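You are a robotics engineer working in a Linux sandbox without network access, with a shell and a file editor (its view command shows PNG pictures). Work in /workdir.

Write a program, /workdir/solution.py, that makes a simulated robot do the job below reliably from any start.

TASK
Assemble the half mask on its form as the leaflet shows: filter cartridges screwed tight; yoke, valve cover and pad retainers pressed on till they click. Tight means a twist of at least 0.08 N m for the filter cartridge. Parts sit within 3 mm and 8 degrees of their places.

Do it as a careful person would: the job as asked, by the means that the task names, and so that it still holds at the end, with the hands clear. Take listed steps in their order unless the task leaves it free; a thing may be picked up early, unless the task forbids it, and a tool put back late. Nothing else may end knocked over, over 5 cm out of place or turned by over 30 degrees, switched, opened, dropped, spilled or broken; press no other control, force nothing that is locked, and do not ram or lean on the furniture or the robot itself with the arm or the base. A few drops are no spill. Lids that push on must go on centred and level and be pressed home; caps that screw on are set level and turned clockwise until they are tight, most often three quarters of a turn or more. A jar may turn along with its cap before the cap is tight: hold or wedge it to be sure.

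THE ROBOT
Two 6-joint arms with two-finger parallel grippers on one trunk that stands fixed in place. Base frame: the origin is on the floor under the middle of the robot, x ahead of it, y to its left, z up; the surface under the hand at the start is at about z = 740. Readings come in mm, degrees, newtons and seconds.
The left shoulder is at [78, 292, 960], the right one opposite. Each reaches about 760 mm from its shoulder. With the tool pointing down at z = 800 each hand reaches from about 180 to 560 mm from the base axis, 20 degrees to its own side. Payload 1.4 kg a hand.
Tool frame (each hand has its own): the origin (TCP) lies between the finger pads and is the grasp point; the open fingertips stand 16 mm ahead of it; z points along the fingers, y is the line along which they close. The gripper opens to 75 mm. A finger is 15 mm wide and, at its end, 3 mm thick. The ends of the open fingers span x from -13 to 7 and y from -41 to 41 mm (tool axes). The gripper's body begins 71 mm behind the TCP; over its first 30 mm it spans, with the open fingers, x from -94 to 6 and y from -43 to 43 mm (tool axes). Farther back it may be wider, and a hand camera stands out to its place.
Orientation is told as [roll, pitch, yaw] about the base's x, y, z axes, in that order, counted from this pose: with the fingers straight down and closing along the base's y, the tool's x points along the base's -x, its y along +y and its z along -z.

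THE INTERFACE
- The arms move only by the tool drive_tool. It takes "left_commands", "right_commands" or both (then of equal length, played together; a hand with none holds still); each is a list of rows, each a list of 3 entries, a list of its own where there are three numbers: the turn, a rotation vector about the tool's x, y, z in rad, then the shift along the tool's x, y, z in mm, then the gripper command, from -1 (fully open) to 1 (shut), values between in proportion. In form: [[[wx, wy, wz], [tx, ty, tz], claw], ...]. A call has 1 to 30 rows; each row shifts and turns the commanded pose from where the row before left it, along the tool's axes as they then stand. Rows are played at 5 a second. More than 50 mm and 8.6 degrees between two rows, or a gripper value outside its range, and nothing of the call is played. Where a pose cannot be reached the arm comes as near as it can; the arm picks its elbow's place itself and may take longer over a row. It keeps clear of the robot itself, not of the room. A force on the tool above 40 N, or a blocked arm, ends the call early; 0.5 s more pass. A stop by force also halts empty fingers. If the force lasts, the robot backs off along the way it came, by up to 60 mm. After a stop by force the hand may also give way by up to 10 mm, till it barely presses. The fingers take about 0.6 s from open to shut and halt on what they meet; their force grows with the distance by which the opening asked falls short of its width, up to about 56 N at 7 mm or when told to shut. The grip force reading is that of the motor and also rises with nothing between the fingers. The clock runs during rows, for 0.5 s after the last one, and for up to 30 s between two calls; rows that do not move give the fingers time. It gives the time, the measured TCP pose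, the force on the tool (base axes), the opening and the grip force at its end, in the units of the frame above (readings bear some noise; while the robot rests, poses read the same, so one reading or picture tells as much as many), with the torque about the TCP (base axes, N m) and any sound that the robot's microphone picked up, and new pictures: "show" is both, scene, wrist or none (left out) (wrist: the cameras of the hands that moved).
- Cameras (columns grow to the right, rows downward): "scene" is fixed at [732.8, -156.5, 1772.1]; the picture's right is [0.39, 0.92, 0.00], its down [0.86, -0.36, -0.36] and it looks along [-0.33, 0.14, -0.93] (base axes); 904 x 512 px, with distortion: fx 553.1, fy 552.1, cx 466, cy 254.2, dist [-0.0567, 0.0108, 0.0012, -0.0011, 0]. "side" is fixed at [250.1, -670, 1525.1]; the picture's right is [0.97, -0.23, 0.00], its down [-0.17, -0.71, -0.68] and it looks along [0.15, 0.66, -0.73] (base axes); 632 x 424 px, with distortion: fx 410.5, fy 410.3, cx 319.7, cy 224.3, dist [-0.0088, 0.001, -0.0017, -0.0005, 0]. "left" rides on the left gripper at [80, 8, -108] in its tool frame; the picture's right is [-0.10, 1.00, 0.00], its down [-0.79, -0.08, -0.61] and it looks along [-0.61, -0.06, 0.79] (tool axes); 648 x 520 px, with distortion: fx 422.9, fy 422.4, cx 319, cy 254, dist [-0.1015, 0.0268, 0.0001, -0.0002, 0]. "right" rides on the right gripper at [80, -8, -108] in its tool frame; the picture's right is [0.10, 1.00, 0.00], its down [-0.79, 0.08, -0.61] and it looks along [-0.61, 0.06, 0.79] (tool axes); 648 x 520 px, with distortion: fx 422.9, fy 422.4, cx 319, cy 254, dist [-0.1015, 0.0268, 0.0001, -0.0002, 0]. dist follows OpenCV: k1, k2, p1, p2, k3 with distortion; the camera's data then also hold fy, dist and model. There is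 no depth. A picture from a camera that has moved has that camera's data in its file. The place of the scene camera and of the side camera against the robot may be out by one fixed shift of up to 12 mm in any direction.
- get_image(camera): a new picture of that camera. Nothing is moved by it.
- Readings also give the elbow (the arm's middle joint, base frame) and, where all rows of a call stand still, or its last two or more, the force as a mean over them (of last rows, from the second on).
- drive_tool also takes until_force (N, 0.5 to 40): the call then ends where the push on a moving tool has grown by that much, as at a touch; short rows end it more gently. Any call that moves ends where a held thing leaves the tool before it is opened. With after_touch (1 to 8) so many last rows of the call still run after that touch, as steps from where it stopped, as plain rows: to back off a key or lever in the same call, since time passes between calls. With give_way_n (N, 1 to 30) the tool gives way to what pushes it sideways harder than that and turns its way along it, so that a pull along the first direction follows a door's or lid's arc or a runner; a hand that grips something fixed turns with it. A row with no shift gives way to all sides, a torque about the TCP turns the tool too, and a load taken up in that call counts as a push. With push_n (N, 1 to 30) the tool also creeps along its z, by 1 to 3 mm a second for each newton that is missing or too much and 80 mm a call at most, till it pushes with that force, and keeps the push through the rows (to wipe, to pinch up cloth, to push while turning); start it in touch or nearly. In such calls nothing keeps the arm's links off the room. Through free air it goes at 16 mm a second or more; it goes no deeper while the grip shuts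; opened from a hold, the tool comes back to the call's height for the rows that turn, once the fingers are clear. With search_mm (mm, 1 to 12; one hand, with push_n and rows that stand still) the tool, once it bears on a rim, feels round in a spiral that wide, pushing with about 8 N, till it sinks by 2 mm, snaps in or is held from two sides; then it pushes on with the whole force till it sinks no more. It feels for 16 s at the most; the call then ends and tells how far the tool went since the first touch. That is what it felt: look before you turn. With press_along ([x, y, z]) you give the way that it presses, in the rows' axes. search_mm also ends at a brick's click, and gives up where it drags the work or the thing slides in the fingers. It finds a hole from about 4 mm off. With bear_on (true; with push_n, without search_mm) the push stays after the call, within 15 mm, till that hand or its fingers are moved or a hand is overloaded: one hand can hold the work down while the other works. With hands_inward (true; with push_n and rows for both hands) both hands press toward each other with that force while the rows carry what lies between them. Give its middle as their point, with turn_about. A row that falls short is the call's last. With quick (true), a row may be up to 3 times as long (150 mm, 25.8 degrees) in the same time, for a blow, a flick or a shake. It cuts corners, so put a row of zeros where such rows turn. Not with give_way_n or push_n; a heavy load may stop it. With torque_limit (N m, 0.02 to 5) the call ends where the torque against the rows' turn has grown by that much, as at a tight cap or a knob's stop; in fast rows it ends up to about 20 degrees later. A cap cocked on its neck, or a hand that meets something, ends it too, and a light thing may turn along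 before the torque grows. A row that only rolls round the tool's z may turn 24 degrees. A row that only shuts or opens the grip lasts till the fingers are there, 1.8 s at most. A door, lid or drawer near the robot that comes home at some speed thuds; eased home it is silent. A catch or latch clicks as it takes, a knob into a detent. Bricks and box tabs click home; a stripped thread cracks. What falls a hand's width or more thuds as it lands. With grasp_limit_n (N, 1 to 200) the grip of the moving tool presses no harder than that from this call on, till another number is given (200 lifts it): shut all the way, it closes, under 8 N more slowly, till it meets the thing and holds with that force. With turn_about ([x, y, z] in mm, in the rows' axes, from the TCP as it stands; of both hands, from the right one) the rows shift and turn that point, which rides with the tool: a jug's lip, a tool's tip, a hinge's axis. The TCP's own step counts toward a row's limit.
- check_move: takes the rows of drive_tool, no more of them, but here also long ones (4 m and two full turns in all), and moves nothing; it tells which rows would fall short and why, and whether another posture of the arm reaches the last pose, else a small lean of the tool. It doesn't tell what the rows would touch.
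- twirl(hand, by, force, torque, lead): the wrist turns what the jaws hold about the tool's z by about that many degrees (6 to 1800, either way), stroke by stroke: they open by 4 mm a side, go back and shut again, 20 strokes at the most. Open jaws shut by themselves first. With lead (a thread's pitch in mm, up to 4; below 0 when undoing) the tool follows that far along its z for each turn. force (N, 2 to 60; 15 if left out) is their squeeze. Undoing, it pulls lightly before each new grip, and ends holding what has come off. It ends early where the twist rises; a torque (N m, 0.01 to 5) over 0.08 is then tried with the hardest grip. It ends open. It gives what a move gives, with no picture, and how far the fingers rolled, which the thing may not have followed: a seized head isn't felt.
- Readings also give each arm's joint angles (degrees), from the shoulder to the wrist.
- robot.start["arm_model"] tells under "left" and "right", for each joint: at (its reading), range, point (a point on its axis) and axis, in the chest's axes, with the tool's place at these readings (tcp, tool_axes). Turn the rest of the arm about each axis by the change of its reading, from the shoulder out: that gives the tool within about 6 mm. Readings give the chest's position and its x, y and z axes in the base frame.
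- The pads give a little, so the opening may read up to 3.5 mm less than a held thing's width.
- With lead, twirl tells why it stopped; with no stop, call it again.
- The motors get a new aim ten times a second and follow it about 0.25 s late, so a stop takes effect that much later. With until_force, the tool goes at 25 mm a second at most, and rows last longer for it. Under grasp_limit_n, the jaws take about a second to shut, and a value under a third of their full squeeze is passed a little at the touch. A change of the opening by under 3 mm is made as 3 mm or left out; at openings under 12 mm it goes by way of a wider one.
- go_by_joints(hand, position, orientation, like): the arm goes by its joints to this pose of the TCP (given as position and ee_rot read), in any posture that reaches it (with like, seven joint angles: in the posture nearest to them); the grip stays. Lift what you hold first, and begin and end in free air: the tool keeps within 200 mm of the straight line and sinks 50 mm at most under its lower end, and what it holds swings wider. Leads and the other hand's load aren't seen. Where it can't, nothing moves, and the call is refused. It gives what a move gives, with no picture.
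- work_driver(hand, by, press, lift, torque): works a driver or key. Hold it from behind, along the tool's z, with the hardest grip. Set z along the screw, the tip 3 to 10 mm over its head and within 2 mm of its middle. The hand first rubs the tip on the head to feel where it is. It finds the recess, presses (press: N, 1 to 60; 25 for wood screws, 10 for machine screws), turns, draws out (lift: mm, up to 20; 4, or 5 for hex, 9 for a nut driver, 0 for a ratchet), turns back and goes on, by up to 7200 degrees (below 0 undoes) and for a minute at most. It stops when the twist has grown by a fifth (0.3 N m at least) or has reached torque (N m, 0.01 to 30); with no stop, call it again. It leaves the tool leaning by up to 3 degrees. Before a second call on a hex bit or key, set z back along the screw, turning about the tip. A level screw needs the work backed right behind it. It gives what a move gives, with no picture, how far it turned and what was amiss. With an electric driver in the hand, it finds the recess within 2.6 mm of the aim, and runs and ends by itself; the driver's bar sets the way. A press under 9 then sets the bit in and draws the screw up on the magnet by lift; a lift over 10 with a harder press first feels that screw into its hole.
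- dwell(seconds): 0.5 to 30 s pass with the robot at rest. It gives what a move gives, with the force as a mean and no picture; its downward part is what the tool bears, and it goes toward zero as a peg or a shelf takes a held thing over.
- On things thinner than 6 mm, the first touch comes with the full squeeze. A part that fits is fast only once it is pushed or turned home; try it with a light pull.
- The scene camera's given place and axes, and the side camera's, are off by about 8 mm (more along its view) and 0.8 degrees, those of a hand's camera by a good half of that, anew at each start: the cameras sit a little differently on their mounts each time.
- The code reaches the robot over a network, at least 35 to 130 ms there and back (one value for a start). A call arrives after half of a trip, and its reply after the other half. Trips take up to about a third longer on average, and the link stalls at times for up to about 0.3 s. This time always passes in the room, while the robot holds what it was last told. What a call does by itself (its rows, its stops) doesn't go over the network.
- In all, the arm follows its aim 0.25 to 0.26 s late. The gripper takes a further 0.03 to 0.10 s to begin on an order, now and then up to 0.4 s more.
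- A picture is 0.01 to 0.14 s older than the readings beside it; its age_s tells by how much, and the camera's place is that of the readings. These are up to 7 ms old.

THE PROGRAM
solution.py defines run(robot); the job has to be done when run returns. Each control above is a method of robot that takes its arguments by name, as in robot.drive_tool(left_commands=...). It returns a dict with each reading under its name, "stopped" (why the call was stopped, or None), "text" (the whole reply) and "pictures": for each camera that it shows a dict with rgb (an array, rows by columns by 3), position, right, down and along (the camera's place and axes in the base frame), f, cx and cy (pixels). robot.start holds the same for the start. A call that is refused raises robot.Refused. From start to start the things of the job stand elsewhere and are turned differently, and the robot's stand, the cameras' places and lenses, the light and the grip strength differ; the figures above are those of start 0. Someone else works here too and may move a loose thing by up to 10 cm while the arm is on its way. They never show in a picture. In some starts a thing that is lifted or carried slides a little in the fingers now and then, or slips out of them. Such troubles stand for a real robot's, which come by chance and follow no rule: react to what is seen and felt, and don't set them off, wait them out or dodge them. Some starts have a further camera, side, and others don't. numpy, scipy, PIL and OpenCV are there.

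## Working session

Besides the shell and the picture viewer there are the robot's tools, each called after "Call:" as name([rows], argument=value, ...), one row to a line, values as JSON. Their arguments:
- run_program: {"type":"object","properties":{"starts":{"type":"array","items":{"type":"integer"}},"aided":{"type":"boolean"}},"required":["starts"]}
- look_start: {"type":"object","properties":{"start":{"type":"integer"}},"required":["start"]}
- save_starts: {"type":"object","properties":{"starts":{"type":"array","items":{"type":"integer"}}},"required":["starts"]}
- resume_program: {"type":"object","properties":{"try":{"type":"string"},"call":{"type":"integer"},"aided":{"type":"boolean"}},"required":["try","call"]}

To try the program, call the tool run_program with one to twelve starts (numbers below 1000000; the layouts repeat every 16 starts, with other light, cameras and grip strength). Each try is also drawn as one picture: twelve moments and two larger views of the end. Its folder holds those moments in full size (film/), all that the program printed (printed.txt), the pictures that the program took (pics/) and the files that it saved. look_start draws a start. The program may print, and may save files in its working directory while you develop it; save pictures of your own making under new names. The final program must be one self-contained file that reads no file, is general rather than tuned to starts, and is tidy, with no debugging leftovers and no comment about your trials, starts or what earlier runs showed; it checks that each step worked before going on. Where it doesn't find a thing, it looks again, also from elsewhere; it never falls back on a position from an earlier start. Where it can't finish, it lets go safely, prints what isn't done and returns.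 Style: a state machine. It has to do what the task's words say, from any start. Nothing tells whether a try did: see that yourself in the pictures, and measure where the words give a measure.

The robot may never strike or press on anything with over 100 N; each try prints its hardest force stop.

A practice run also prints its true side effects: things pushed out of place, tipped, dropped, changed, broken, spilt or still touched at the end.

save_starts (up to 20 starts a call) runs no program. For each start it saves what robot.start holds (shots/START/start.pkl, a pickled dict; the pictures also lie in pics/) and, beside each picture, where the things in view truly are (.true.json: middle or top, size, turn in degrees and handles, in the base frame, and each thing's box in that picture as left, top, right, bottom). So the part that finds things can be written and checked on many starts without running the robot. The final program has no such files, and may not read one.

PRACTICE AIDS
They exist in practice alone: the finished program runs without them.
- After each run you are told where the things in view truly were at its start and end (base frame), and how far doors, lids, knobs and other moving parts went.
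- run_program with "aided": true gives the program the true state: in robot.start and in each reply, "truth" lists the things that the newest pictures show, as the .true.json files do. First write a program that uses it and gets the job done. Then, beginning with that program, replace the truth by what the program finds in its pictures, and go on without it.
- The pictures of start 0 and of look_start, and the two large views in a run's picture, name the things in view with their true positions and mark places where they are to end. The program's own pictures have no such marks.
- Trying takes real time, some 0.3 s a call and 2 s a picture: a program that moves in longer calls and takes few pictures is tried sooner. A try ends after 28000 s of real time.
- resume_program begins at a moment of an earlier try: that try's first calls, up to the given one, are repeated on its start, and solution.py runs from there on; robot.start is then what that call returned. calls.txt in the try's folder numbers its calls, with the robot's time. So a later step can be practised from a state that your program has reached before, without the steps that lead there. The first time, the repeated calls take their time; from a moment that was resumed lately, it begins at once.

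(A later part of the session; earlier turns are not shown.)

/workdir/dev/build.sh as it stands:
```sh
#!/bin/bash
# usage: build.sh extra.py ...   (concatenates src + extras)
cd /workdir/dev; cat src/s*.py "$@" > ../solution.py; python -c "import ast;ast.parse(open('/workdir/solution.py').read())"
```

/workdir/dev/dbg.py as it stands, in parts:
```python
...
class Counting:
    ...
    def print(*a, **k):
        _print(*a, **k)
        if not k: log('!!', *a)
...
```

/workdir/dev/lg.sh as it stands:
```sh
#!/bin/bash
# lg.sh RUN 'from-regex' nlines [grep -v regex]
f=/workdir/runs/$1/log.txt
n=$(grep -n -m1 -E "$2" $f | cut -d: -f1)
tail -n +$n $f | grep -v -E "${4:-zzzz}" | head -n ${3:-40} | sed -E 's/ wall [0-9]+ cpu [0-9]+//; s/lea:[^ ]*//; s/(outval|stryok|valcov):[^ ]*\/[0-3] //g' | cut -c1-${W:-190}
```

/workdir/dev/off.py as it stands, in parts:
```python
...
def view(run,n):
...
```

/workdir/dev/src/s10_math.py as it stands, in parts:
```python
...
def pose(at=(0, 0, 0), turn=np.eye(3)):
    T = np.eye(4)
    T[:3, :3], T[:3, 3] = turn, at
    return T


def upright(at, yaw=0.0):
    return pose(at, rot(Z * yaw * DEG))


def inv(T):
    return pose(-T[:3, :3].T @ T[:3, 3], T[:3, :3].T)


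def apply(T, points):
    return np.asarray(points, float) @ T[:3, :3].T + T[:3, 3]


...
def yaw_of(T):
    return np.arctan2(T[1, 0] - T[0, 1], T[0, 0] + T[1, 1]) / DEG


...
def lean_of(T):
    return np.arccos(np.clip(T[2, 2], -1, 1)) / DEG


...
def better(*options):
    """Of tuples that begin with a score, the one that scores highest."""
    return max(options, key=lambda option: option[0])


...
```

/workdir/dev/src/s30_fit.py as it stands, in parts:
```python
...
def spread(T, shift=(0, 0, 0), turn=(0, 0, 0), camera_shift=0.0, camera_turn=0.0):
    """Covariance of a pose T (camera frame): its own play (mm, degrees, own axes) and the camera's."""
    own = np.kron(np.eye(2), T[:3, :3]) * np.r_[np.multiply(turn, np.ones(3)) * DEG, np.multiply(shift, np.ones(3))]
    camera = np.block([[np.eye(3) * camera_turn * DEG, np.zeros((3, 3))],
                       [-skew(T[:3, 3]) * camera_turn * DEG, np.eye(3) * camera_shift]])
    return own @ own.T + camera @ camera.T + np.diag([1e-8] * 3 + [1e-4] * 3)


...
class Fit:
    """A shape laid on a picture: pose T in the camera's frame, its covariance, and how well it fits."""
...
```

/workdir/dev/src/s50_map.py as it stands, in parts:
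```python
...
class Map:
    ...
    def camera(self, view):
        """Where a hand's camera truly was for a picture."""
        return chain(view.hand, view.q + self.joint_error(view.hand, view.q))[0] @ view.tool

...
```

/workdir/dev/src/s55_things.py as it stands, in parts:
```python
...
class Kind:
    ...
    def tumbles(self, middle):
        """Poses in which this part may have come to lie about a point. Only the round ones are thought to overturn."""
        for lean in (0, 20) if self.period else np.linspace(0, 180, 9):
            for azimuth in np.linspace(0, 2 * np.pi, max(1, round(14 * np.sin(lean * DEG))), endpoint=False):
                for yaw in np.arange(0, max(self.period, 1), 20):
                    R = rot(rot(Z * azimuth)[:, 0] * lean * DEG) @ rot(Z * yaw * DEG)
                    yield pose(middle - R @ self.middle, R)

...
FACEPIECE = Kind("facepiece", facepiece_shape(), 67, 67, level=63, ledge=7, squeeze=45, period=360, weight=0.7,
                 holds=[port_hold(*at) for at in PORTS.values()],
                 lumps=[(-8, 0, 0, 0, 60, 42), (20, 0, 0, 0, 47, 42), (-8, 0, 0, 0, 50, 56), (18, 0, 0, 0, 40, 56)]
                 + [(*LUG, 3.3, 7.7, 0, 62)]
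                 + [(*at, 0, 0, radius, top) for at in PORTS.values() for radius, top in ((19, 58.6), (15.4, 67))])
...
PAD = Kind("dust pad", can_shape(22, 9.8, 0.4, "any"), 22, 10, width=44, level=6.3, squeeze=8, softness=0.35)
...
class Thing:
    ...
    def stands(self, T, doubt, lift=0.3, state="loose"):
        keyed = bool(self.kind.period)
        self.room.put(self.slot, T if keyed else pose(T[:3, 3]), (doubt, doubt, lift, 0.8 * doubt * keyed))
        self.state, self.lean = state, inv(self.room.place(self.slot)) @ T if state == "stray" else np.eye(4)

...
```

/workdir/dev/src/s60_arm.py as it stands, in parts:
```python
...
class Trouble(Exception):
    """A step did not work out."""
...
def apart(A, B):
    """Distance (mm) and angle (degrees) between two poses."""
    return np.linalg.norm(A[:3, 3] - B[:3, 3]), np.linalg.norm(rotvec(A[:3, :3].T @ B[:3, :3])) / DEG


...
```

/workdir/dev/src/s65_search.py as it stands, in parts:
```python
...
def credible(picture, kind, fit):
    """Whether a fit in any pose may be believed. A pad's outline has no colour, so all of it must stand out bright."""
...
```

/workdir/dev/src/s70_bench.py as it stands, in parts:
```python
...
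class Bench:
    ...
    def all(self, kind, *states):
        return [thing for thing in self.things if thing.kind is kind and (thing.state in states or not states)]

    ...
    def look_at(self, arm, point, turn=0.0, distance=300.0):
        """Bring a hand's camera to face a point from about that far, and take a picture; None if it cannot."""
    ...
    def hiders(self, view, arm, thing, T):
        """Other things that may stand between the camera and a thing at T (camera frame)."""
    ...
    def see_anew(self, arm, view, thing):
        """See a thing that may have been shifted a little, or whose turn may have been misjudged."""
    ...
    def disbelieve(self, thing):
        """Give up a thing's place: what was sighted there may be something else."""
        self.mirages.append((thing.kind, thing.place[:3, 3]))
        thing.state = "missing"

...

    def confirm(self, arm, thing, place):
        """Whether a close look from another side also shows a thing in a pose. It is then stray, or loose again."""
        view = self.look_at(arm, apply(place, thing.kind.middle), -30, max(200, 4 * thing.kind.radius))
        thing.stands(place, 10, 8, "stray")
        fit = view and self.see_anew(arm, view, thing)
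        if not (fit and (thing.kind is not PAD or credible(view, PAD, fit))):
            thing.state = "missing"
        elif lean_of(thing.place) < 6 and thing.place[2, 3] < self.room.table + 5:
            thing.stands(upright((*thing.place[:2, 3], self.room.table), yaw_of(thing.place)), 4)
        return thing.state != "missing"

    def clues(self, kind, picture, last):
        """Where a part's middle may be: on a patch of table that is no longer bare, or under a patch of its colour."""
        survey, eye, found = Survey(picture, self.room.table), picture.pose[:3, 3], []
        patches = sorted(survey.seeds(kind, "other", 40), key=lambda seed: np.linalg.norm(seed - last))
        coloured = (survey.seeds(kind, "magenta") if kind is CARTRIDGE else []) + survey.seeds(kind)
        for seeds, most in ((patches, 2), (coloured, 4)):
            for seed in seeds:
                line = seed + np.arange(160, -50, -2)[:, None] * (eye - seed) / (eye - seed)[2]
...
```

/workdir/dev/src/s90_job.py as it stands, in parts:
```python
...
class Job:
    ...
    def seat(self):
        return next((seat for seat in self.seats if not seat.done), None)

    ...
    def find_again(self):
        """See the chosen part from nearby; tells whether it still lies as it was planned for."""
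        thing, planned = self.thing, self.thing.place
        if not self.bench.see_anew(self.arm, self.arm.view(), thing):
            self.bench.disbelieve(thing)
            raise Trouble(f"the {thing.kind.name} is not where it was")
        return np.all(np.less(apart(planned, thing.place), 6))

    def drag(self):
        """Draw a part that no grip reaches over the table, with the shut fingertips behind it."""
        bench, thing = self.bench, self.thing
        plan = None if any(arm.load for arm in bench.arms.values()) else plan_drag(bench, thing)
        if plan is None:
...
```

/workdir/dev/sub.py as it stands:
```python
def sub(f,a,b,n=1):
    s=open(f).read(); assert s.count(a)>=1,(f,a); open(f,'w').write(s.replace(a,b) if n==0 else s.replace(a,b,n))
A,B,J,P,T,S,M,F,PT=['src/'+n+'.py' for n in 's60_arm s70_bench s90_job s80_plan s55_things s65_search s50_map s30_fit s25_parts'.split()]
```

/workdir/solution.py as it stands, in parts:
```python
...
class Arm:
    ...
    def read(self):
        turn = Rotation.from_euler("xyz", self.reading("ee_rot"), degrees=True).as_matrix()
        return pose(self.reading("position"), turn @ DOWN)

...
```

View /tmp/v.png

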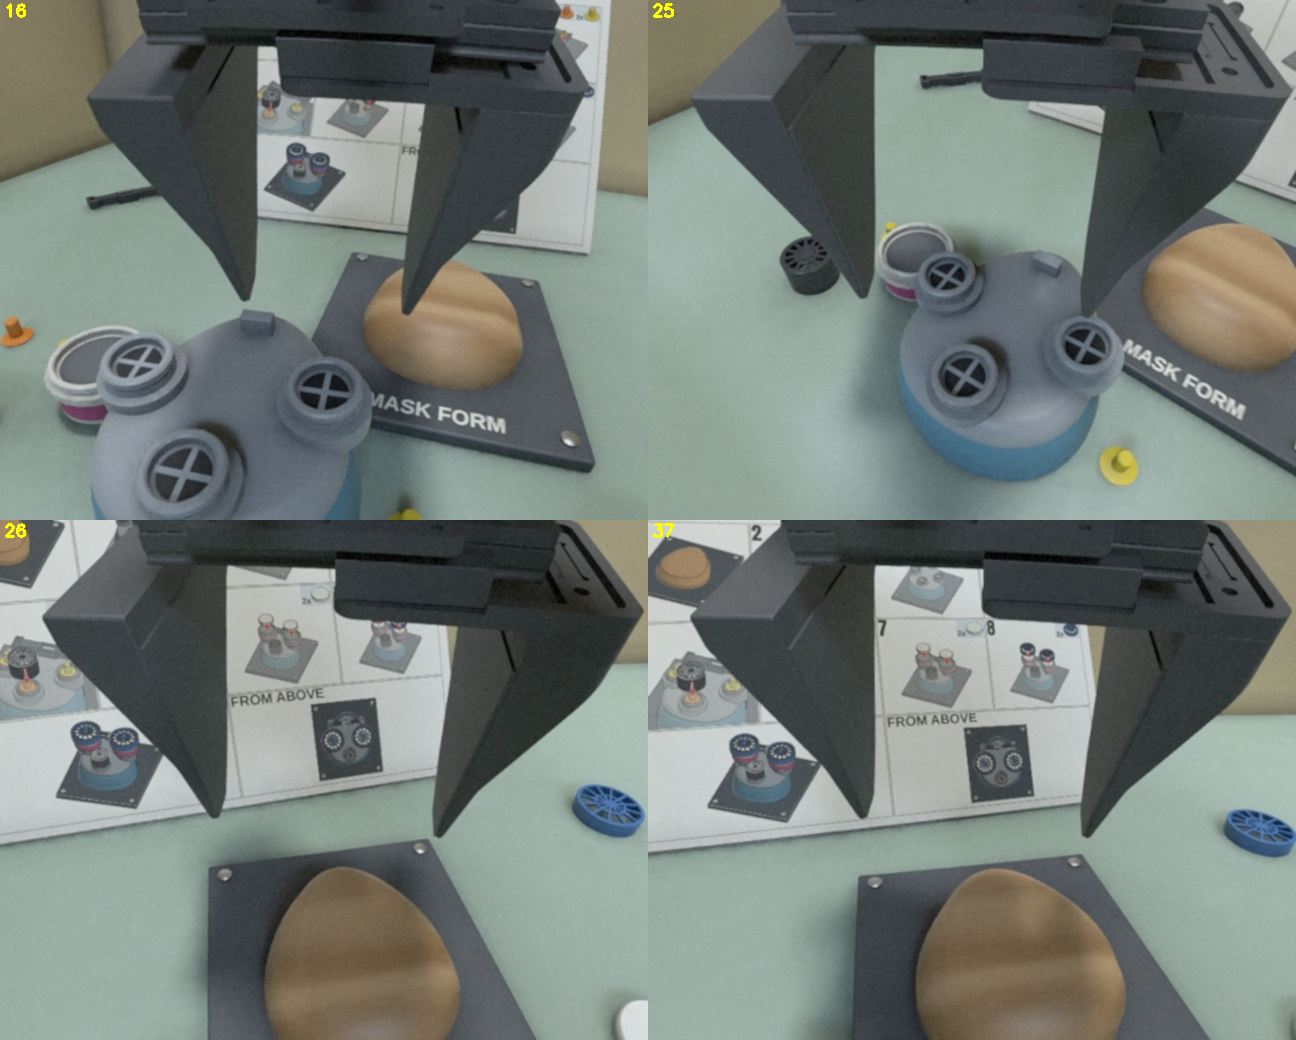

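```bash
cd /workdir/dev; cat > z1.py <<'E'
from off import *
b,a,v=view('074_start247',25); v.pose=b.room.camera(v)
th=b.all(FACEPIECE)[0]
t=time.time()
for clue in ([387,-108,770.],[411,-83,773.]):
    kind,back=th.kind,inv(v.pose); found=[]
    for place in kind.tumbles(np.array(clue)):
        T=back@place; S=spread(T,12,(12,12,12))
        fit=Fit(v,kind.shape,T,S,40,b.hiders(v,a,th,T),reaches=(16,10,6,4,3)); p=v.pose@fit.T
        found.append((fit.score,fit.count,apply(p,kind.middle).round(),round(lean_of(p)),round(yaw_of(p))))
    found.sort(key=lambda f:-f[0]); print(len(found),time.time()-t); [print(f) for f in found[:5]]
b,a,v=view('074_start247',16); th=b.all(FACEPIECE)[0]
print(th.place[:3,3],yaw_of(th.place))
th.stands(th.place,10,8,'stray'); f=b.see_anew(a,v,th); print(f and (f.score,f.count,f.surprise),th.place[:3,3],yaw_of(th.place),lean_of(th.place))
E
python z1.py
```

```text
108 40.01516246795654
(0.5372290755203348, 686, array([410., -87., 779.]), 6, 4)
(0.416224259665548, 629, array([ 383., -129.,  771.]), 14, -85)
(0.38225185068397893, 677, array([402., -88., 783.]), 7, 101)
(0.36447121686877987, 669, array([ 396., -117.,  777.]), 4, -143)
(0.3638088476812013, 677, array([ 407., -108.,  783.]), 9, -124)
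108 77.73865795135498
(0.8452946986990366, 698, array([411., -85., 782.]), 6, 5)
(0.8451458269605838, 698, array([411., -85., 782.]), 6, 5)
(0.5147870653131352, 724, array([411., -86., 780.]), 7, 97)
(0.446036428753655, 687, array([416., -89., 772.]), 12, 3)
(0.4424116524710403, 693, array([412., -82., 778.]), 7, 179)
[411.03 -83.94 740.42] 4.0
(0.8260407432554401, 622, 1.5303969124044299) [413.86 -86.36 747.88] 4.64120866603604 5.947051295694563
```

```bash
cd /workdir/dev; cat > /tmp/ed.py <<'E'
from sub import *
sub(B,'''    def confirm(self, arm, thing, place):
        """Whether a close look from another side also shows a thing in a pose. It is then stray, or loose again."""
        view = self.look_at(arm, apply(place, thing.kind.middle), -30, max(200, 4 * thing.kind.radius))
        thing.stands(place, 10, 8, "stray")
        fit = view and self.see_anew(arm, view, thing)
        if not (fit and (thing.kind is not PAD or credible(view, PAD, fit))):
            thing.state = "missing"
        elif lean_of(thing.place) < 6 and thing.place[2, 3] < self.room.table + 5:
            thing.stands(upright((*thing.place[:2, 3], self.room.table), yaw_of(thing.place)), 4)
        return thing.state != "missing"
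''','''    def confirm(self, arm, thing, place):
        """Whether a close look from another side also shows a thing in a pose. It is then stray, or loose again."""
        view = self.look_at(arm, apply(place, thing.kind.middle), -30, max(200, 4 * thing.kind.radius))
        seen = self.see_astray(arm, view, thing, place)
        if seen and lean_of(thing.place) < 6 and thing.place[2, 3] < self.room.table + 5:
            thing.stands(upright((*thing.place[:2, 3], self.room.table), yaw_of(thing.place)), 4)
        return seen

    def see_astray(self, arm, view, thing, place):
        """Whether a thing shows near a pose, however it leans. It is then stray, else missing.
        One that is not round has more ways to fit by chance, so it has to fit better."""
        kind = thing.kind
        thing.stands(place, 10, 8, "stray")
        fit = view and self.see_anew(arm, view, thing)
        if not fit or kind.period and fit.score < 0.65 or kind is PAD and not credible(view, kind, fit):
            thing.stands(place, 50, state="missing")
        return thing.state == "stray"
''')
sub(J,'''        """See the chosen part from nearby; tells whether it still lies as it was planned for."""
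        thing, planned = self.thing, self.thing.place
        if not self.bench.see_anew(self.arm, self.arm.view(), thing):
            self.bench.disbelieve(thing)
            raise Trouble(f"the {thing.kind.name} is not where it was")
        return np.all(np.less(apart(planned, thing.place), 6))
''','''        """See the chosen part from nearby; tells whether it still lies as it was planned for.
        After a trouble it may lie propped up on something."""
        bench, arm, thing = self.bench, self.arm, self.thing
        planned, view = thing.place, arm.view()
        if bench.see_anew(arm, view, thing):
            return np.all(np.less(apart(planned, thing.place), 6))
        if self.seat.troubles and thing.standing and bench.see_astray(arm, view, thing, planned):
            return False
        bench.disbelieve(thing)
        raise Trouble(f"the {thing.kind.name} is not where it was")
''')
E
PYTHONPATH=. python /tmp/ed.py
cat > cfg6.py <<'E'
RESUME='/workdir/runs/074_start247/state_83.pkl'
STOP_AFTER = lambda job: job.seat and (job.seats[1].done or job.seat.troubles > 6)
E
./build.sh dbg.py cfg6.py
```

```text
(no output)
```

Call:
resume_program(try="074_start247", call=83, aided=true)

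```text
start 247: the program ran to its end; ended at 455 s after 136 calls; force stops 0; side effects: none; picture: runs/075_start247/film.png
truly, at the start (base frame, mm): mask facepiece middle [614.0, 17.0, 773.0], turned 180.0 degrees; inlet valve middle [453.0, 62.0, 748.0], turned -72.0 degrees; inlet valve middle [404.0, -163.0, 748.0], turned -98.0 degrees; outlet valve middle [460.0, 116.0, 748.0], turned -98.0 degrees; dust pad middle [378.0, -573.0, 745.0], turned 83.0 degrees; dust pad middle [476.0, -323.0, 745.0], turned 143.0 degrees; valve cover middle [387.0, 79.0, 752.0], turned -154.0 degrees; strap yoke middle [710.0, 213.0, 746.0], turned 143.0 degrees; filter cartridge middle [431.0, -15.0, 758.0], turned -99.0 degrees; pad retainer middle [395.0, -411.0, 747.0], turned 106.0 degrees; filter cartridge middle [388.0, -266.0, 758.0], turned 74.0 degrees; pad retainer middle [653.0, -435.0, 747.0], turned 107.0 degrees
truly, at the end (base frame, mm): mask facepiece middle [554.0, -171.0, 783.0], turned -90.0 degrees; inlet valve middle [453.0, 62.0, 748.0], turned -72.0 degrees; inlet valve middle [404.0, -163.0, 748.0], turned -98.0 degrees; outlet valve middle [460.0, 116.0, 748.0], turned -98.0 degrees; dust pad middle [378.0, -573.0, 745.0], turned 83.0 degrees; dust pad middle [476.0, -323.0, 745.0], turned 143.0 degrees; valve cover middle [387.0, 79.0, 752.0], turned -154.0 degrees; strap yoke middle [595.0, -171.0, 808.0], turned 90.0 degrees; filter cartridge middle [434.0, 14.0, 758.0], turned -127.0 degrees; pad retainer middle [395.0, -411.0, 747.0], turned 106.0 degrees; filter cartridge middle [388.0, -266.0, 758.0], turned 74.0 degrees; pad retainer middle [653.0, -435.0, 747.0], turned 107.0 degrees; leaflet middle [814.0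, -106.0, 873.0], turned -85.0 degrees
```

```bash
cd /workdir/dev; cp -r src bak/src_075; W=170 ./lg.sh 075_start247 '^==' 24 'settle|jump'; echo; cat ../runs/074_start236/printed.txt; grep -n -B14 -A6 "in the hand's way" ../runs/074_start236/log.txt | cut -c1-230
```

```text
== c83 t182 CHOOSE facepiece right | 
  plan facepiece [411.03 -83.94] 26.3 right tilt 23 w 30.7 loose 0 spot None
== c84 t188 FETCH facepiece right | 
    v000 see facepiece FAIL s 0.51 n 620 sur 6.1 at [411.  -83.9 740.4] 4.0 drift [0. 0. 0.]
    v000 see facepiece OK s 0.83 n 619 sur 1.5 at [414.4 -86.9 747.8] 4.5 drift [-0.  0.  0.]
== c87 t194 CHOOSE facepiece right | masfac:412,-81,780/-85/6 
  plan facepiece [414.36 -86.85] 11.9 left tilt 11 w 30.7 stray 6 spot None
== c88 t229 FETCH facepiece left | masfac:412,-81,780/-85/6 
    v001 see facepiece OK s 0.79 n 660 sur 0.5 at [414.1 -85.9 749.5] 4.6 drift [0. 0. 0.]
    v002 see facepiece OK s 0.82 n 608 sur 0.2 at [414.2 -86.3 748.9] 4.7 drift [-0.  0.  0.]
    v003 see facepiece OK s 0.84 n 555 sur 0.1 at [414.2 -86.5 749.1] 4.7 drift [-0.  0.  0.]
      grip [33.7] moved [ 0.3  0.3 -0.8]
    v004 load facepiece OK s 0.83 n 547 sur 1.0 moved [ 0.6 -0.1  0.3] [-0.1  0.1  0. ] w 29.0
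== c105 t256 STAGE facepiece left | masfac:411,-81,801/-85/6 
    v005 load facepiece OK s 0.85 n 546 sur 1.1 moved [ 0.1 -0.  -0. ] [0.  0.1 0. ] w 29.0
    v006 see facepiece OK s 0.85 n 617 sur 1.1 at [354.4 208.7 740.2] -0.1 drift [-0.  -0.2  0.3]
== c112 t272 CHOOSE facepiece left | masfac:349,212,773/-89/0
  plan facepiece [354.41 208.66] 21.3 right tilt 32 w 30.7 loose 0 spot None
== c113 t279 FETCH facepiece right | masfac:349,212,773/-89/0
    v007 see facepiece OK s 0.79 n 616 sur 3.2 at [350.6 206.8 739.9] -0.1 drift [ 0.3 -1.3 -4.1]
    v008 see facepiece OK s 0.77 n 588 sur 2.6 at [350.5 207.3 739.8] -0.1 drift [ 0.1 -1.5 -3.4]
    v009 see facepiece OK s 0.74 n 557 sur 2.6 at [350.4 207.8 739.8] 0.0 drift [ 0.4 -1.5 -3.3]
      grip [33.7] moved [ 0.1  0.5 -2.1]
      relax [] moved [ 1.4 -0.3  1. ]

FETCH: the yoke is not where it was
OFFER: dropped
SCREW: something is in the hand's way
OFFER: dropped
OFFER: dropped
FETCH: the dust pad is not where it was
345-    v099 see cartridge OK s 0.84 n 346 sur 1.2 at [553.6   3.8 813.5] 0.0 drift [ 0.6 -0.4  0.2]
346-   measure cartridge [-0.23 -0.34  6.33]
347-== c470 t715 wall 599 cpu 71 SCREW cartridge right | masfac:554,-20,783/-90/0 inlval:556,21,820/5/0 inlval:556,-59,820/160/0 outval:514,-20,820/-5/0 valcov:514,-20,821/-17/0 stryok:595,-20,808/-89/0 filcar:556,20,832/11/0 lea:
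348-    v100 see cartridge OK s 0.84 n 354 sur 2.2 at [554.9   4.5 813.6] 0.0 drift [-1.6 -0.5 -0. ]
349-      jump miss [1.2 0.6 7.4] F [3.9, 2.1, 1.4]
350-      jump miss [1.1 0.8 6.4] F [-8.9, -3.8, -1.6]
351-      settle 3 [ 0.8 -0.1  0.8]
352-      grip [0] moved [-0.9  0.8  0.1]
353-      work 2 [-0. -0. -4.] F [-3.0, -1.9, 1.7] T [0.1, 0.05, 0.02] az 78 None
354-      work 26 [-0. -0. -4.] F [-4.1, -3.8, 2.6] T [0.07, -0.01, 0.05] az -14 None
355-      work 2 [-0. -0. -0.] F [-4.3, -4.4, -1.8] T [0.07, -0.02, -0.02] az -15 None
356-      grip [68] moved [1.8 1.5 3.6]
357-    v101 see cartridge OK s 0.81 n 360 sur 1.7 at [554.9   4.5 813.6] 0.0 drift [-1.7 -0.8  0.5]
358-      jump miss [ 1.9  2.8 12.1] F [-8.5, -4.2, -2.0]
359:!! SCREW: something is in the hand's way
360-== c491 t751 wall 625 cpu 72 RECOVER cartridge right | masfac:554,-20,783/-91/0 inlval:557,21,820/4/0 inlval:556,-60,820/159/0 outval:514,-19,820/-6/0 valcov:514,-19,821/-18/0 stryok:595,-21,808/-90/0 filcar:557,20,831/-83/0 l
361-      grip [75] moved [ -2.5  -2.  -10.9]
362-== c493 t755 wall 626 cpu 72 SURVEY cartridge right | masfac:554,-20,783/-91/0 inlval:557,21,820/4/0 inlval:556,-60,820/159/0 outval:514,-19,820/-6/0 valcov:514,-19,821/-18/0 stryok:595,-21,808/-90/0 filcar:557,20,831/-83/0 le
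363-  things form fix 551,-35 | leafle fix 694,36 | facepi fix 550,-36 | yoke fix 591,-36 | outlet fix 510,-34 | inlet  fix 554,4 | inlet  fix 551,-75 | valve  fix 511,-34 | cartri loo 297,-253 | dust p loo 641,-366 | retain loo 4
364-== c496 t762 wall 632 cpu 73 CHOOSE cartridge right | masfac:554,-20,783/-91/0 inlval:557,21,820/4/0 inlval:556,-60,820/159/0 outval:514,-19,820/-6/0 valcov:514,-19,821/-18/0 stryok:595,-21,808/-90/0 filcar:557,20,831/-83/0
365-== c496 t762 wall 632 cpu 73 INSPECT cartridge right | masfac:554,-20,783/-91/0 inlval:557,21,820/4/0 inlval:556,-60,820/159/0 outval:514,-19,820/-6/0 valcov:514,-19,821/-18/0 stryok:595,-21,808/-90/0 filcar:557,20,831/-83/0
```

```bash
cd /workdir/dev; cat src/s60_arm.py
```

```text
# ---------------------------------------------------------------- moving an arm

class Trouble(Exception):
    """A step did not work out."""


def eased(n):
    """n shares from just above 0 up to 1, slow at both ends."""
    t = np.arange(1, n + 1) / n
    return t - 0.6 * np.sin(2 * np.pi * t) / (2 * np.pi)


def between(A, B, share):
    return pose(A[:3, 3] + share * (B[:3, 3] - A[:3, 3]), A[:3, :3] @ rot(share * rotvec(A[:3, :3].T @ B[:3, :3])))


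def apart(A, B):
    """Distance (mm) and angle (degrees) between two poses."""
    return np.linalg.norm(A[:3, 3] - B[:3, 3]), np.linalg.norm(rotvec(A[:3, :3].T @ B[:3, :3])) / DEG


def angles_of(T):
    """A tool's roll, pitch and yaw, as the robot tells them."""
    return Rotation.from_matrix(T[:3, :3] @ DOWN.T).as_euler("xyz", degrees=True).tolist()


class Arm:
    """One arm, moved in true poses: joint offsets and friction are made up for here."""

    FRICTION = np.array([0.17, 0.33, 0.17, 0.2, 0.2, 0.2])
    MOST_BIAS = np.array([0.6 * DEG] * 3 + [3, 3, 5])

    def __init__(self, robot, readings, room, hand):
        self.robot, self.readings, self.room, self.hand = robot, readings, room, hand
        self.aim, self.aim_doubt, self.claw = self.read, self.doubt(2.0, 0.3), -1.0
        self.mount, self.views = inv(self.read) @ Picture(robot.start["pictures"][hand]).pose, 1
        self.eye, self.eye_doubt = self.mount, spread(inv(self.mount), 0, 0, (3.5, 3.5, 7.5), 0.3)
        self.heard, self.drift, self.bias, self.settled = "", np.eye(4), np.zeros(6), 0
        self.load, self.held_width, self.shapes, self.in_hand, self.gripped = None, 0.0, [], np.eye(4), np.eye(4)

    def reading(self, name):
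        return self.readings[f"{self.hand}_{name}"]

    @property
    def read(self):
        turn = Rotation.from_euler("xyz", self.reading("ee_rot"), degrees=True).as_matrix()
        return pose(self.reading("position"), turn @ DOWN)

    @property
    def q(self):
        """The true joint angles."""
        q = joints_for(self.hand, self.read)
        return q + self.room.joint_error(self.hand, q)

    @property
    def tool(self):
        return chain(self.hand, self.q)[0]

    @property
    def width(self):
        return self.reading("grip_width")

    def slack(self, poses):
        """Degrees from the nearest joint limit at each true pose."""
        return slack(joints_for(self.hand, poses) - self.room.state[Map.OFFSETS[self.hand]])

    def call(self, control, **arguments):
        reply = getattr(self.robot, control)(**arguments)
        self.readings.update(reply)
        self.heard += reply.get("heard") or ""
        if self.load and (self.width < 0.6 * self.held_width or "left the tool" in (reply.get("stopped") or "")):
            thing, self.load, self.aim, self.aim_doubt = self.load, None, self.read, self.doubt(10.0, 2.0)
            thing.stands(self.tool @ self.in_hand, 50, state="missing")
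            raise Trouble(f"the {thing.kind.name} slipped out of the fingers")
        return reply

    def play(self, aims, **options):
        """Send aims (in the motors' own terms) as rows; gives the reason of an early stop, if any."""
        rows = []
        for aim in aims:
            distance, angle = apart(self.aim, aim)
            self.aim_doubt = self.aim_doubt + self.doubt(0.1 * np.sqrt(distance), 0.008 * np.sqrt(distance))
            count = int(max(distance / 48, angle / 8.3)) + 1
            for T in [between(self.aim, aim, (k + 1) / count) for k in range(count)]:
                step, self.aim = inv(self.aim) @ T, T
                rows.append([rotvec(step).tolist(), step[:3, 3].tolist(), float(self.claw)])
        for first in range(0, len(rows), 30):
            reply = self.call("drive_tool", **{self.hand + "_commands": rows[first:first + 30]}, **options)
            stop = reply["stopped"] or next((key for key in reply if "out of reach" in key), None)
            if stop:
                self.aim, self.aim_doubt = self.read, self.doubt(10.0, 2.0)
                return stop
        return None

    @staticmethod
    def doubt(shift, turn):
        return np.diag(np.repeat((turn * DEG, shift), 3) ** 2)

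    def trim(self, q):
        """The motors' aim wanders off the sum of the rows: correct it by where the arm came to rest in free air."""
        T, axes, points = chain(self.hand, q)
        play = np.c_[axes, np.cross(axes, T[:3, 3] - points)].T * DEG * (0.1, 0.13, 0.15, 0.15, 0.15, 0.2)
        weight = np.linalg.inv(self.aim_doubt + play @ play.T + self.doubt(0.45, 0.04))
        miss = difference(self.read, T)
        miss *= min(1.0, 6 / np.sqrt(miss @ weight @ miss + 1e-9))
        self.aim = stepped(self.aim, self.aim_doubt @ weight @ miss)
        self.aim_doubt = self.aim_doubt - self.aim_doubt @ weight @ self.aim_doubt

    def leads(self, q, force, point):
        """How far (degrees) the soft joints must be led for `point` (tool frame) to push with a force."""
        T, axes, points = chain(self.hand, q)
        return np.cross(axes, apply(T, point) - points) @ force / 1000 / STIFFNESS / DEG

    def bearing(self, q):
        """The joints' lead that bears the held thing's weight."""
        return self.leads(q, Z * self.load.kind.weight, self.in_hand[:3, 3]) if self.load else 0

    def motor_angles(self, q):
        return q - self.room.joint_error(self.hand, q - self.room.joint_error(self.hand, q))

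    def motor_pose(self, angles):
        """The pose at joint angles kept in their limits. Where the elbow cannot stretch, it falls short, not low."""
        lowest, highest = LIMITS.T + [[0.3], [-0.3]]
        bending = max(lowest[2] - angles[2], 0) * np.array([0, -0.49, 1, -0.51, 0, 0])
        return chain(self.hand, np.clip(angles + bending, lowest, highest))[0]

    def follow(self, path, pushes=None, free=True, **options):
        """Follow true joint angles. Each joint is led by its friction while it turns, by the load, and by `pushes`.
        In free air a last rocking of the aim, within the friction, brings each joint to its place from either side."""
        now, lead, aims = joints_for(self.hand, self.read), np.zeros(6), []
        for q, push in zip(path, np.zeros_like(path) if pushes is None else pushes):
            step = self.motor_angles(q) - now
            step[np.abs(step) < 0.02] = 0
            lead, now = np.where(step == 0, lead, np.sign(step) * self.FRICTION), now + step
            aims.append(now + lead + self.bearing(q) + push)
        aims += [now + self.bearing(q) + self.FRICTION * k for k in (1, 1, -1, -1, 0)] if free else [aims[-1]] * 2
        stop = self.play([self.motor_pose(aim) for aim in aims], **options)
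        if free and stop:
            raise Trouble(f"the arm was stopped: {stop}")
        if free and slack(now) > 1:
            self.trim(now)
        return stop

    def go(self, way):
        """Follow a long way, after which the last picture's correction no longer holds."""
        self.drift, self.settled = np.eye(4), 0
        self.follow(way)

    def work(self, steps, point, **options):
        """Go through (pose, force) steps, one a row, with `point` (tool frame) pushing by that force."""
        path = joints_for(self.hand, inv(self.drift) @ np.array([T for T, _ in steps]))
        if np.isnan(path).any():
            raise Trouble("a pose is out of reach")
        pushes = [self.leads(q, force, point) for q, (_, force) in zip(path, steps)]
        return self.follow(path, pushes, free=False, **options)

    def seen_tool(self):
        """The tool's pose as corrected by the latest picture."""
        return self.drift @ self.tool

    def load_points(self):
        """Spheres round the held thing, in the tool frame."""
        if not self.load:
            return np.zeros((0, 4))
        x, y, length, breadth, radius, top = self.load.kind.lumps[0]
        rings = [(x + (length + radius) * np.cos(a), y + (breadth + radius) * np.sin(a), z)
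                 for a in np.arange(12) * np.pi / 6 for z in (0, top)]
        return np.c_[apply(self.in_hand, rings), np.zeros(24)]

    def line(self, start, end, speed):
        """Joint angles along the straight way between two poses, about `speed` mm a row apart."""
        distance, angle = apart(start, end)
        shares = eased(int(max(distance, 6 * angle) / speed * 1.3) + 1)
        return joints_for(self.hand, np.array([between(start, end, share) for share in shares]))

    def move(self, T, speed=15.0, **options):
        path = self.line(self.tool, inv(self.drift) @ T, speed)
        if np.isnan(path).any():
            raise Trouble("a pose is out of reach")
        return self.follow(path, **options)

    def jump(self, T):
        """A short move in free air, given to the joints as an absolute aim, so that no errors of rows add up."""
        q = joints_for(self.hand, inv(self.drift) @ T)
        if np.isnan(q).any():
            raise Trouble("a pose is out of reach")
        wanted = self.motor_angles(q)
        lead = np.tanh((wanted - joints_for(self.hand, self.read)) / 0.3) * self.FRICTION
        aim = self.motor_pose(wanted + lead + self.bearing(q))
        sent = stepped(aim, self.bias)
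        try:
            reply = self.call("go_by_joints", hand=self.hand, position=sent[:3, 3].tolist(),
                              orientation=angles_of(sent), like=self.reading("joint angles"))
        except self.robot.Refused:
            return self.move(T, speed=4)
        if reply["stopped"] or apart(self.seen_tool(), T)[0] > 11:
            self.aim, self.aim_doubt, self.bias = self.read, self.doubt(10.0, 2.0), np.zeros(6)
            raise Trouble("something is in the hand's way")
        self.aim, self.aim_doubt = aim, self.doubt(0.6, 0.1)

    def settle(self, T, point=TIP, within=0.6, level=1.5, tries=8):
        """Come to rest at a pose from a little above, and again, till `point` (tool frame) is near its place."""
        miss = self.seen_tool()[:3, 3] - T[:3, 3]
        if miss[2] > 10 and np.hypot(*miss[:2]) > 2.5:
            self.move(raised(T, miss[2]), speed=3)
        if miss[2] > 18:
            self.move(raised(T, 9), speed=7)
        for _ in range(tries):
            self.jump(raised(T, 5))
            self.jump(T)
            self.settled += 1
            bias = self.bias - difference(self.seen_tool(), T) / min(self.settled + 0.3, 4)
            self.bias = np.clip(bias, -self.MOST_BIAS, self.MOST_BIAS)
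            miss = apply(self.seen_tool(), point) - apply(T, point)
            if np.hypot(*miss[:2]) < within and abs(miss[2]) < level or miss[2] < -7:
                return

    def grip(self, width, **options):
        """Set the opening (mm) without moving the arm."""
        self.claw = float(np.clip(1 - 2 * width / 75.5, -1, 1))
        for _ in range(3):
            if not self.play([self.aim] * 3, **options):
                break

    def relax(self):
        """Set the aim right where the arm is, so that it neither presses nor creeps."""
        now = joints_for(self.hand, self.read)
        self.play([self.motor_pose(now + self.bearing(now))])

    def feel_for_seat(self):
        """Let the held part, which bears on a rim, feel round for its way down."""
        self.play([self.aim] * 3, push_n=6, search_mm=3, press_along=(-Z @ self.seen_tool()[:3, :3]).tolist())
        self.aim, self.aim_doubt = self.read, self.doubt(10.0, 2.0)
        self.jump(self.seen_tool())

    def take(self, thing, grip, width):
        """Shut the fingers on a thing that stands between them."""
        kind, in_hand = thing.kind, inv(self.seen_tool()) @ thing.place
        self.relax()
        self.grip(0, grasp_limit_n=kind.squeeze)
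        widest = 2.3 * kind.radius if thing.state == "stray" else width
        if not max((1 - kind.softness) * width - 7.5, 2) < self.width < widest + 4:
            raise Trouble(f"the fingers met the {kind.name} badly, at {self.width:.0f} mm")
        in_hand[1, 3] = inv(grip)[1, 3]
        self.load, self.held_width, thing.state = thing, self.width, "held"
        self.in_hand = self.gripped = in_hand
        shares = np.arange(1, 0.999 - kind.softness, -0.025)
        self.shapes = [kind.shape.squashed(in_hand[1, :3], share) for share in shares]

    def let_go(self, play):
        """Open by `play` mm more than the held thing's own width; fingers that jam inside a rim rise out of it."""
        width, self.load = min(self.width / (1 - self.load.kind.softness) + play, 75), None
        for _ in range(3):
            self.grip(width)
            if self.width > width - 4:
                return
            self.grip(self.width - 3.5)
            self.move(raised(self.seen_tool(), 2.5), speed=1.5, free=False)

    def view(self):
        """A new picture from this hand. Its camera's place is steadier than the pose reading, and replaces it."""
        picture = Picture(self.call("get_image", camera=self.hand)["pictures"][self.hand])
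        self.views += 1
        self.mount = stepped(self.mount, difference(inv(self.read) @ picture.pose, self.mount) / self.views)
        read = picture.pose @ inv(self.mount)
        self.readings.update({self.hand + "_position": read[:3, 3], self.hand + "_ee_rot": angles_of(read)})
        picture.hand, picture.q = self.hand, joints_for(self.hand, read)
        if self.width > 60 and np.trace(self.eye_doubt[3:, 3:]) > 0.02:
            self.find_eye(picture)
        picture.mask_hand(self.eye, self.width)
        return picture

    @property
    def eye_found(self):
        return np.trace(self.eye_doubt[3:, 3:]) < 9

    def find_eye(self, picture):
        """Place the camera on the hand by the open fingers' outline. At first it may be far out along its view."""
        shape, T = fingers_shape(self.hand, self.width), inv(self.eye)
        search, reaches, depths = (0, (4, 3), [0]) if self.eye_found else (56, (20, 12, 7, 4, 3), [0, -9, 9, -17, 17])
        fit = best_fit(Fit(picture, shape, T, self.eye_doubt, search, (), raised(T, far), reaches) for far in depths)
        if fit.score > 0.7:
            self.eye, self.eye_doubt = inv(fit.T), fit.covariance
```

```bash
cd /workdir/dev; ./build.sh; cd ..; wc -l solution.py; awk 'length>120' solution.py | wc -l; grep -n -i -E "truth|pickle|open\(|debug|DBG|start [0-9]|trial|TODO|imwrite|earlier run" solution.py; python -m pyflakes solution.py 2>/dev/null; python - <<'E'
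import ast,re,collections
src=open('/workdir/solution.py').read(); t=ast.parse(src)
names=collections.Counter(re.findall(r'[A-Za-z_]\w*',src))
defs=[n.name for n in ast.walk(t) if isinstance(n,(ast.FunctionDef,ast.ClassDef))]
print([d for d in defs if names[d]<2])
consts=[x.id for n in t.body if isinstance(n,ast.Assign) for tt in n.targets for x in ast.walk(tt) if isinstance(x,ast.Name)]
print([c for c in consts if names[c]<2])
E
sed -n 1,40p solution.py
```

```text
2509 solution.py
0
['run', 'choose', 'drag', 'fetch', 'present', 'release', 'stage', 'offer', 'inspect', 'retake', 'screw', 'recover', 'finish']
[]
"""Assembles the half mask on its form, in the leaflet's order.

The scene camera finds the parts by their colours. Near a part or a seat, edge models are fitted to a hand camera's
picture; these fits steer the hand, and also calibrate the joints, whose readings are a few degrees out.
`Job` is the state machine; for each seat in turn it goes

    CHOOSE -> FETCH -> OFFER -> INSPECT -> (PRESS | SCREW) -> CHOOSE

by way of STAGE for a better grip, DRAG for a part beyond reach, HUNT for one that is lost, and RETAKE for one
that lies askew. An overturned facepiece is righted from hand to hand, through PRESENT and RELEASE.
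A step that fails leads through RECOVER to a new SURVEY. Lengths are in mm, angles in degrees.
"""

import collections
import enum
import itertools

import cv2
import numpy as np
from scipy import ndimage
from scipy.spatial.transform import Rotation

# ---------------------------------------------------------------- rigid poses (4 x 4, mm)

X, Y, Z = np.eye(3)
DOWN = np.diag([-1.0, 1.0, -1.0])
DEG = np.pi / 180


def unit(v):
    return v / (np.linalg.norm(v, axis=-1, keepdims=True) + 1e-12)


def rot(vector):
    return cv2.Rodrigues(np.array(vector, float))[0]


def rotvec(matrix):
    return Rotation.from_matrix(matrix[:3, :3]).as_rotvec()
```

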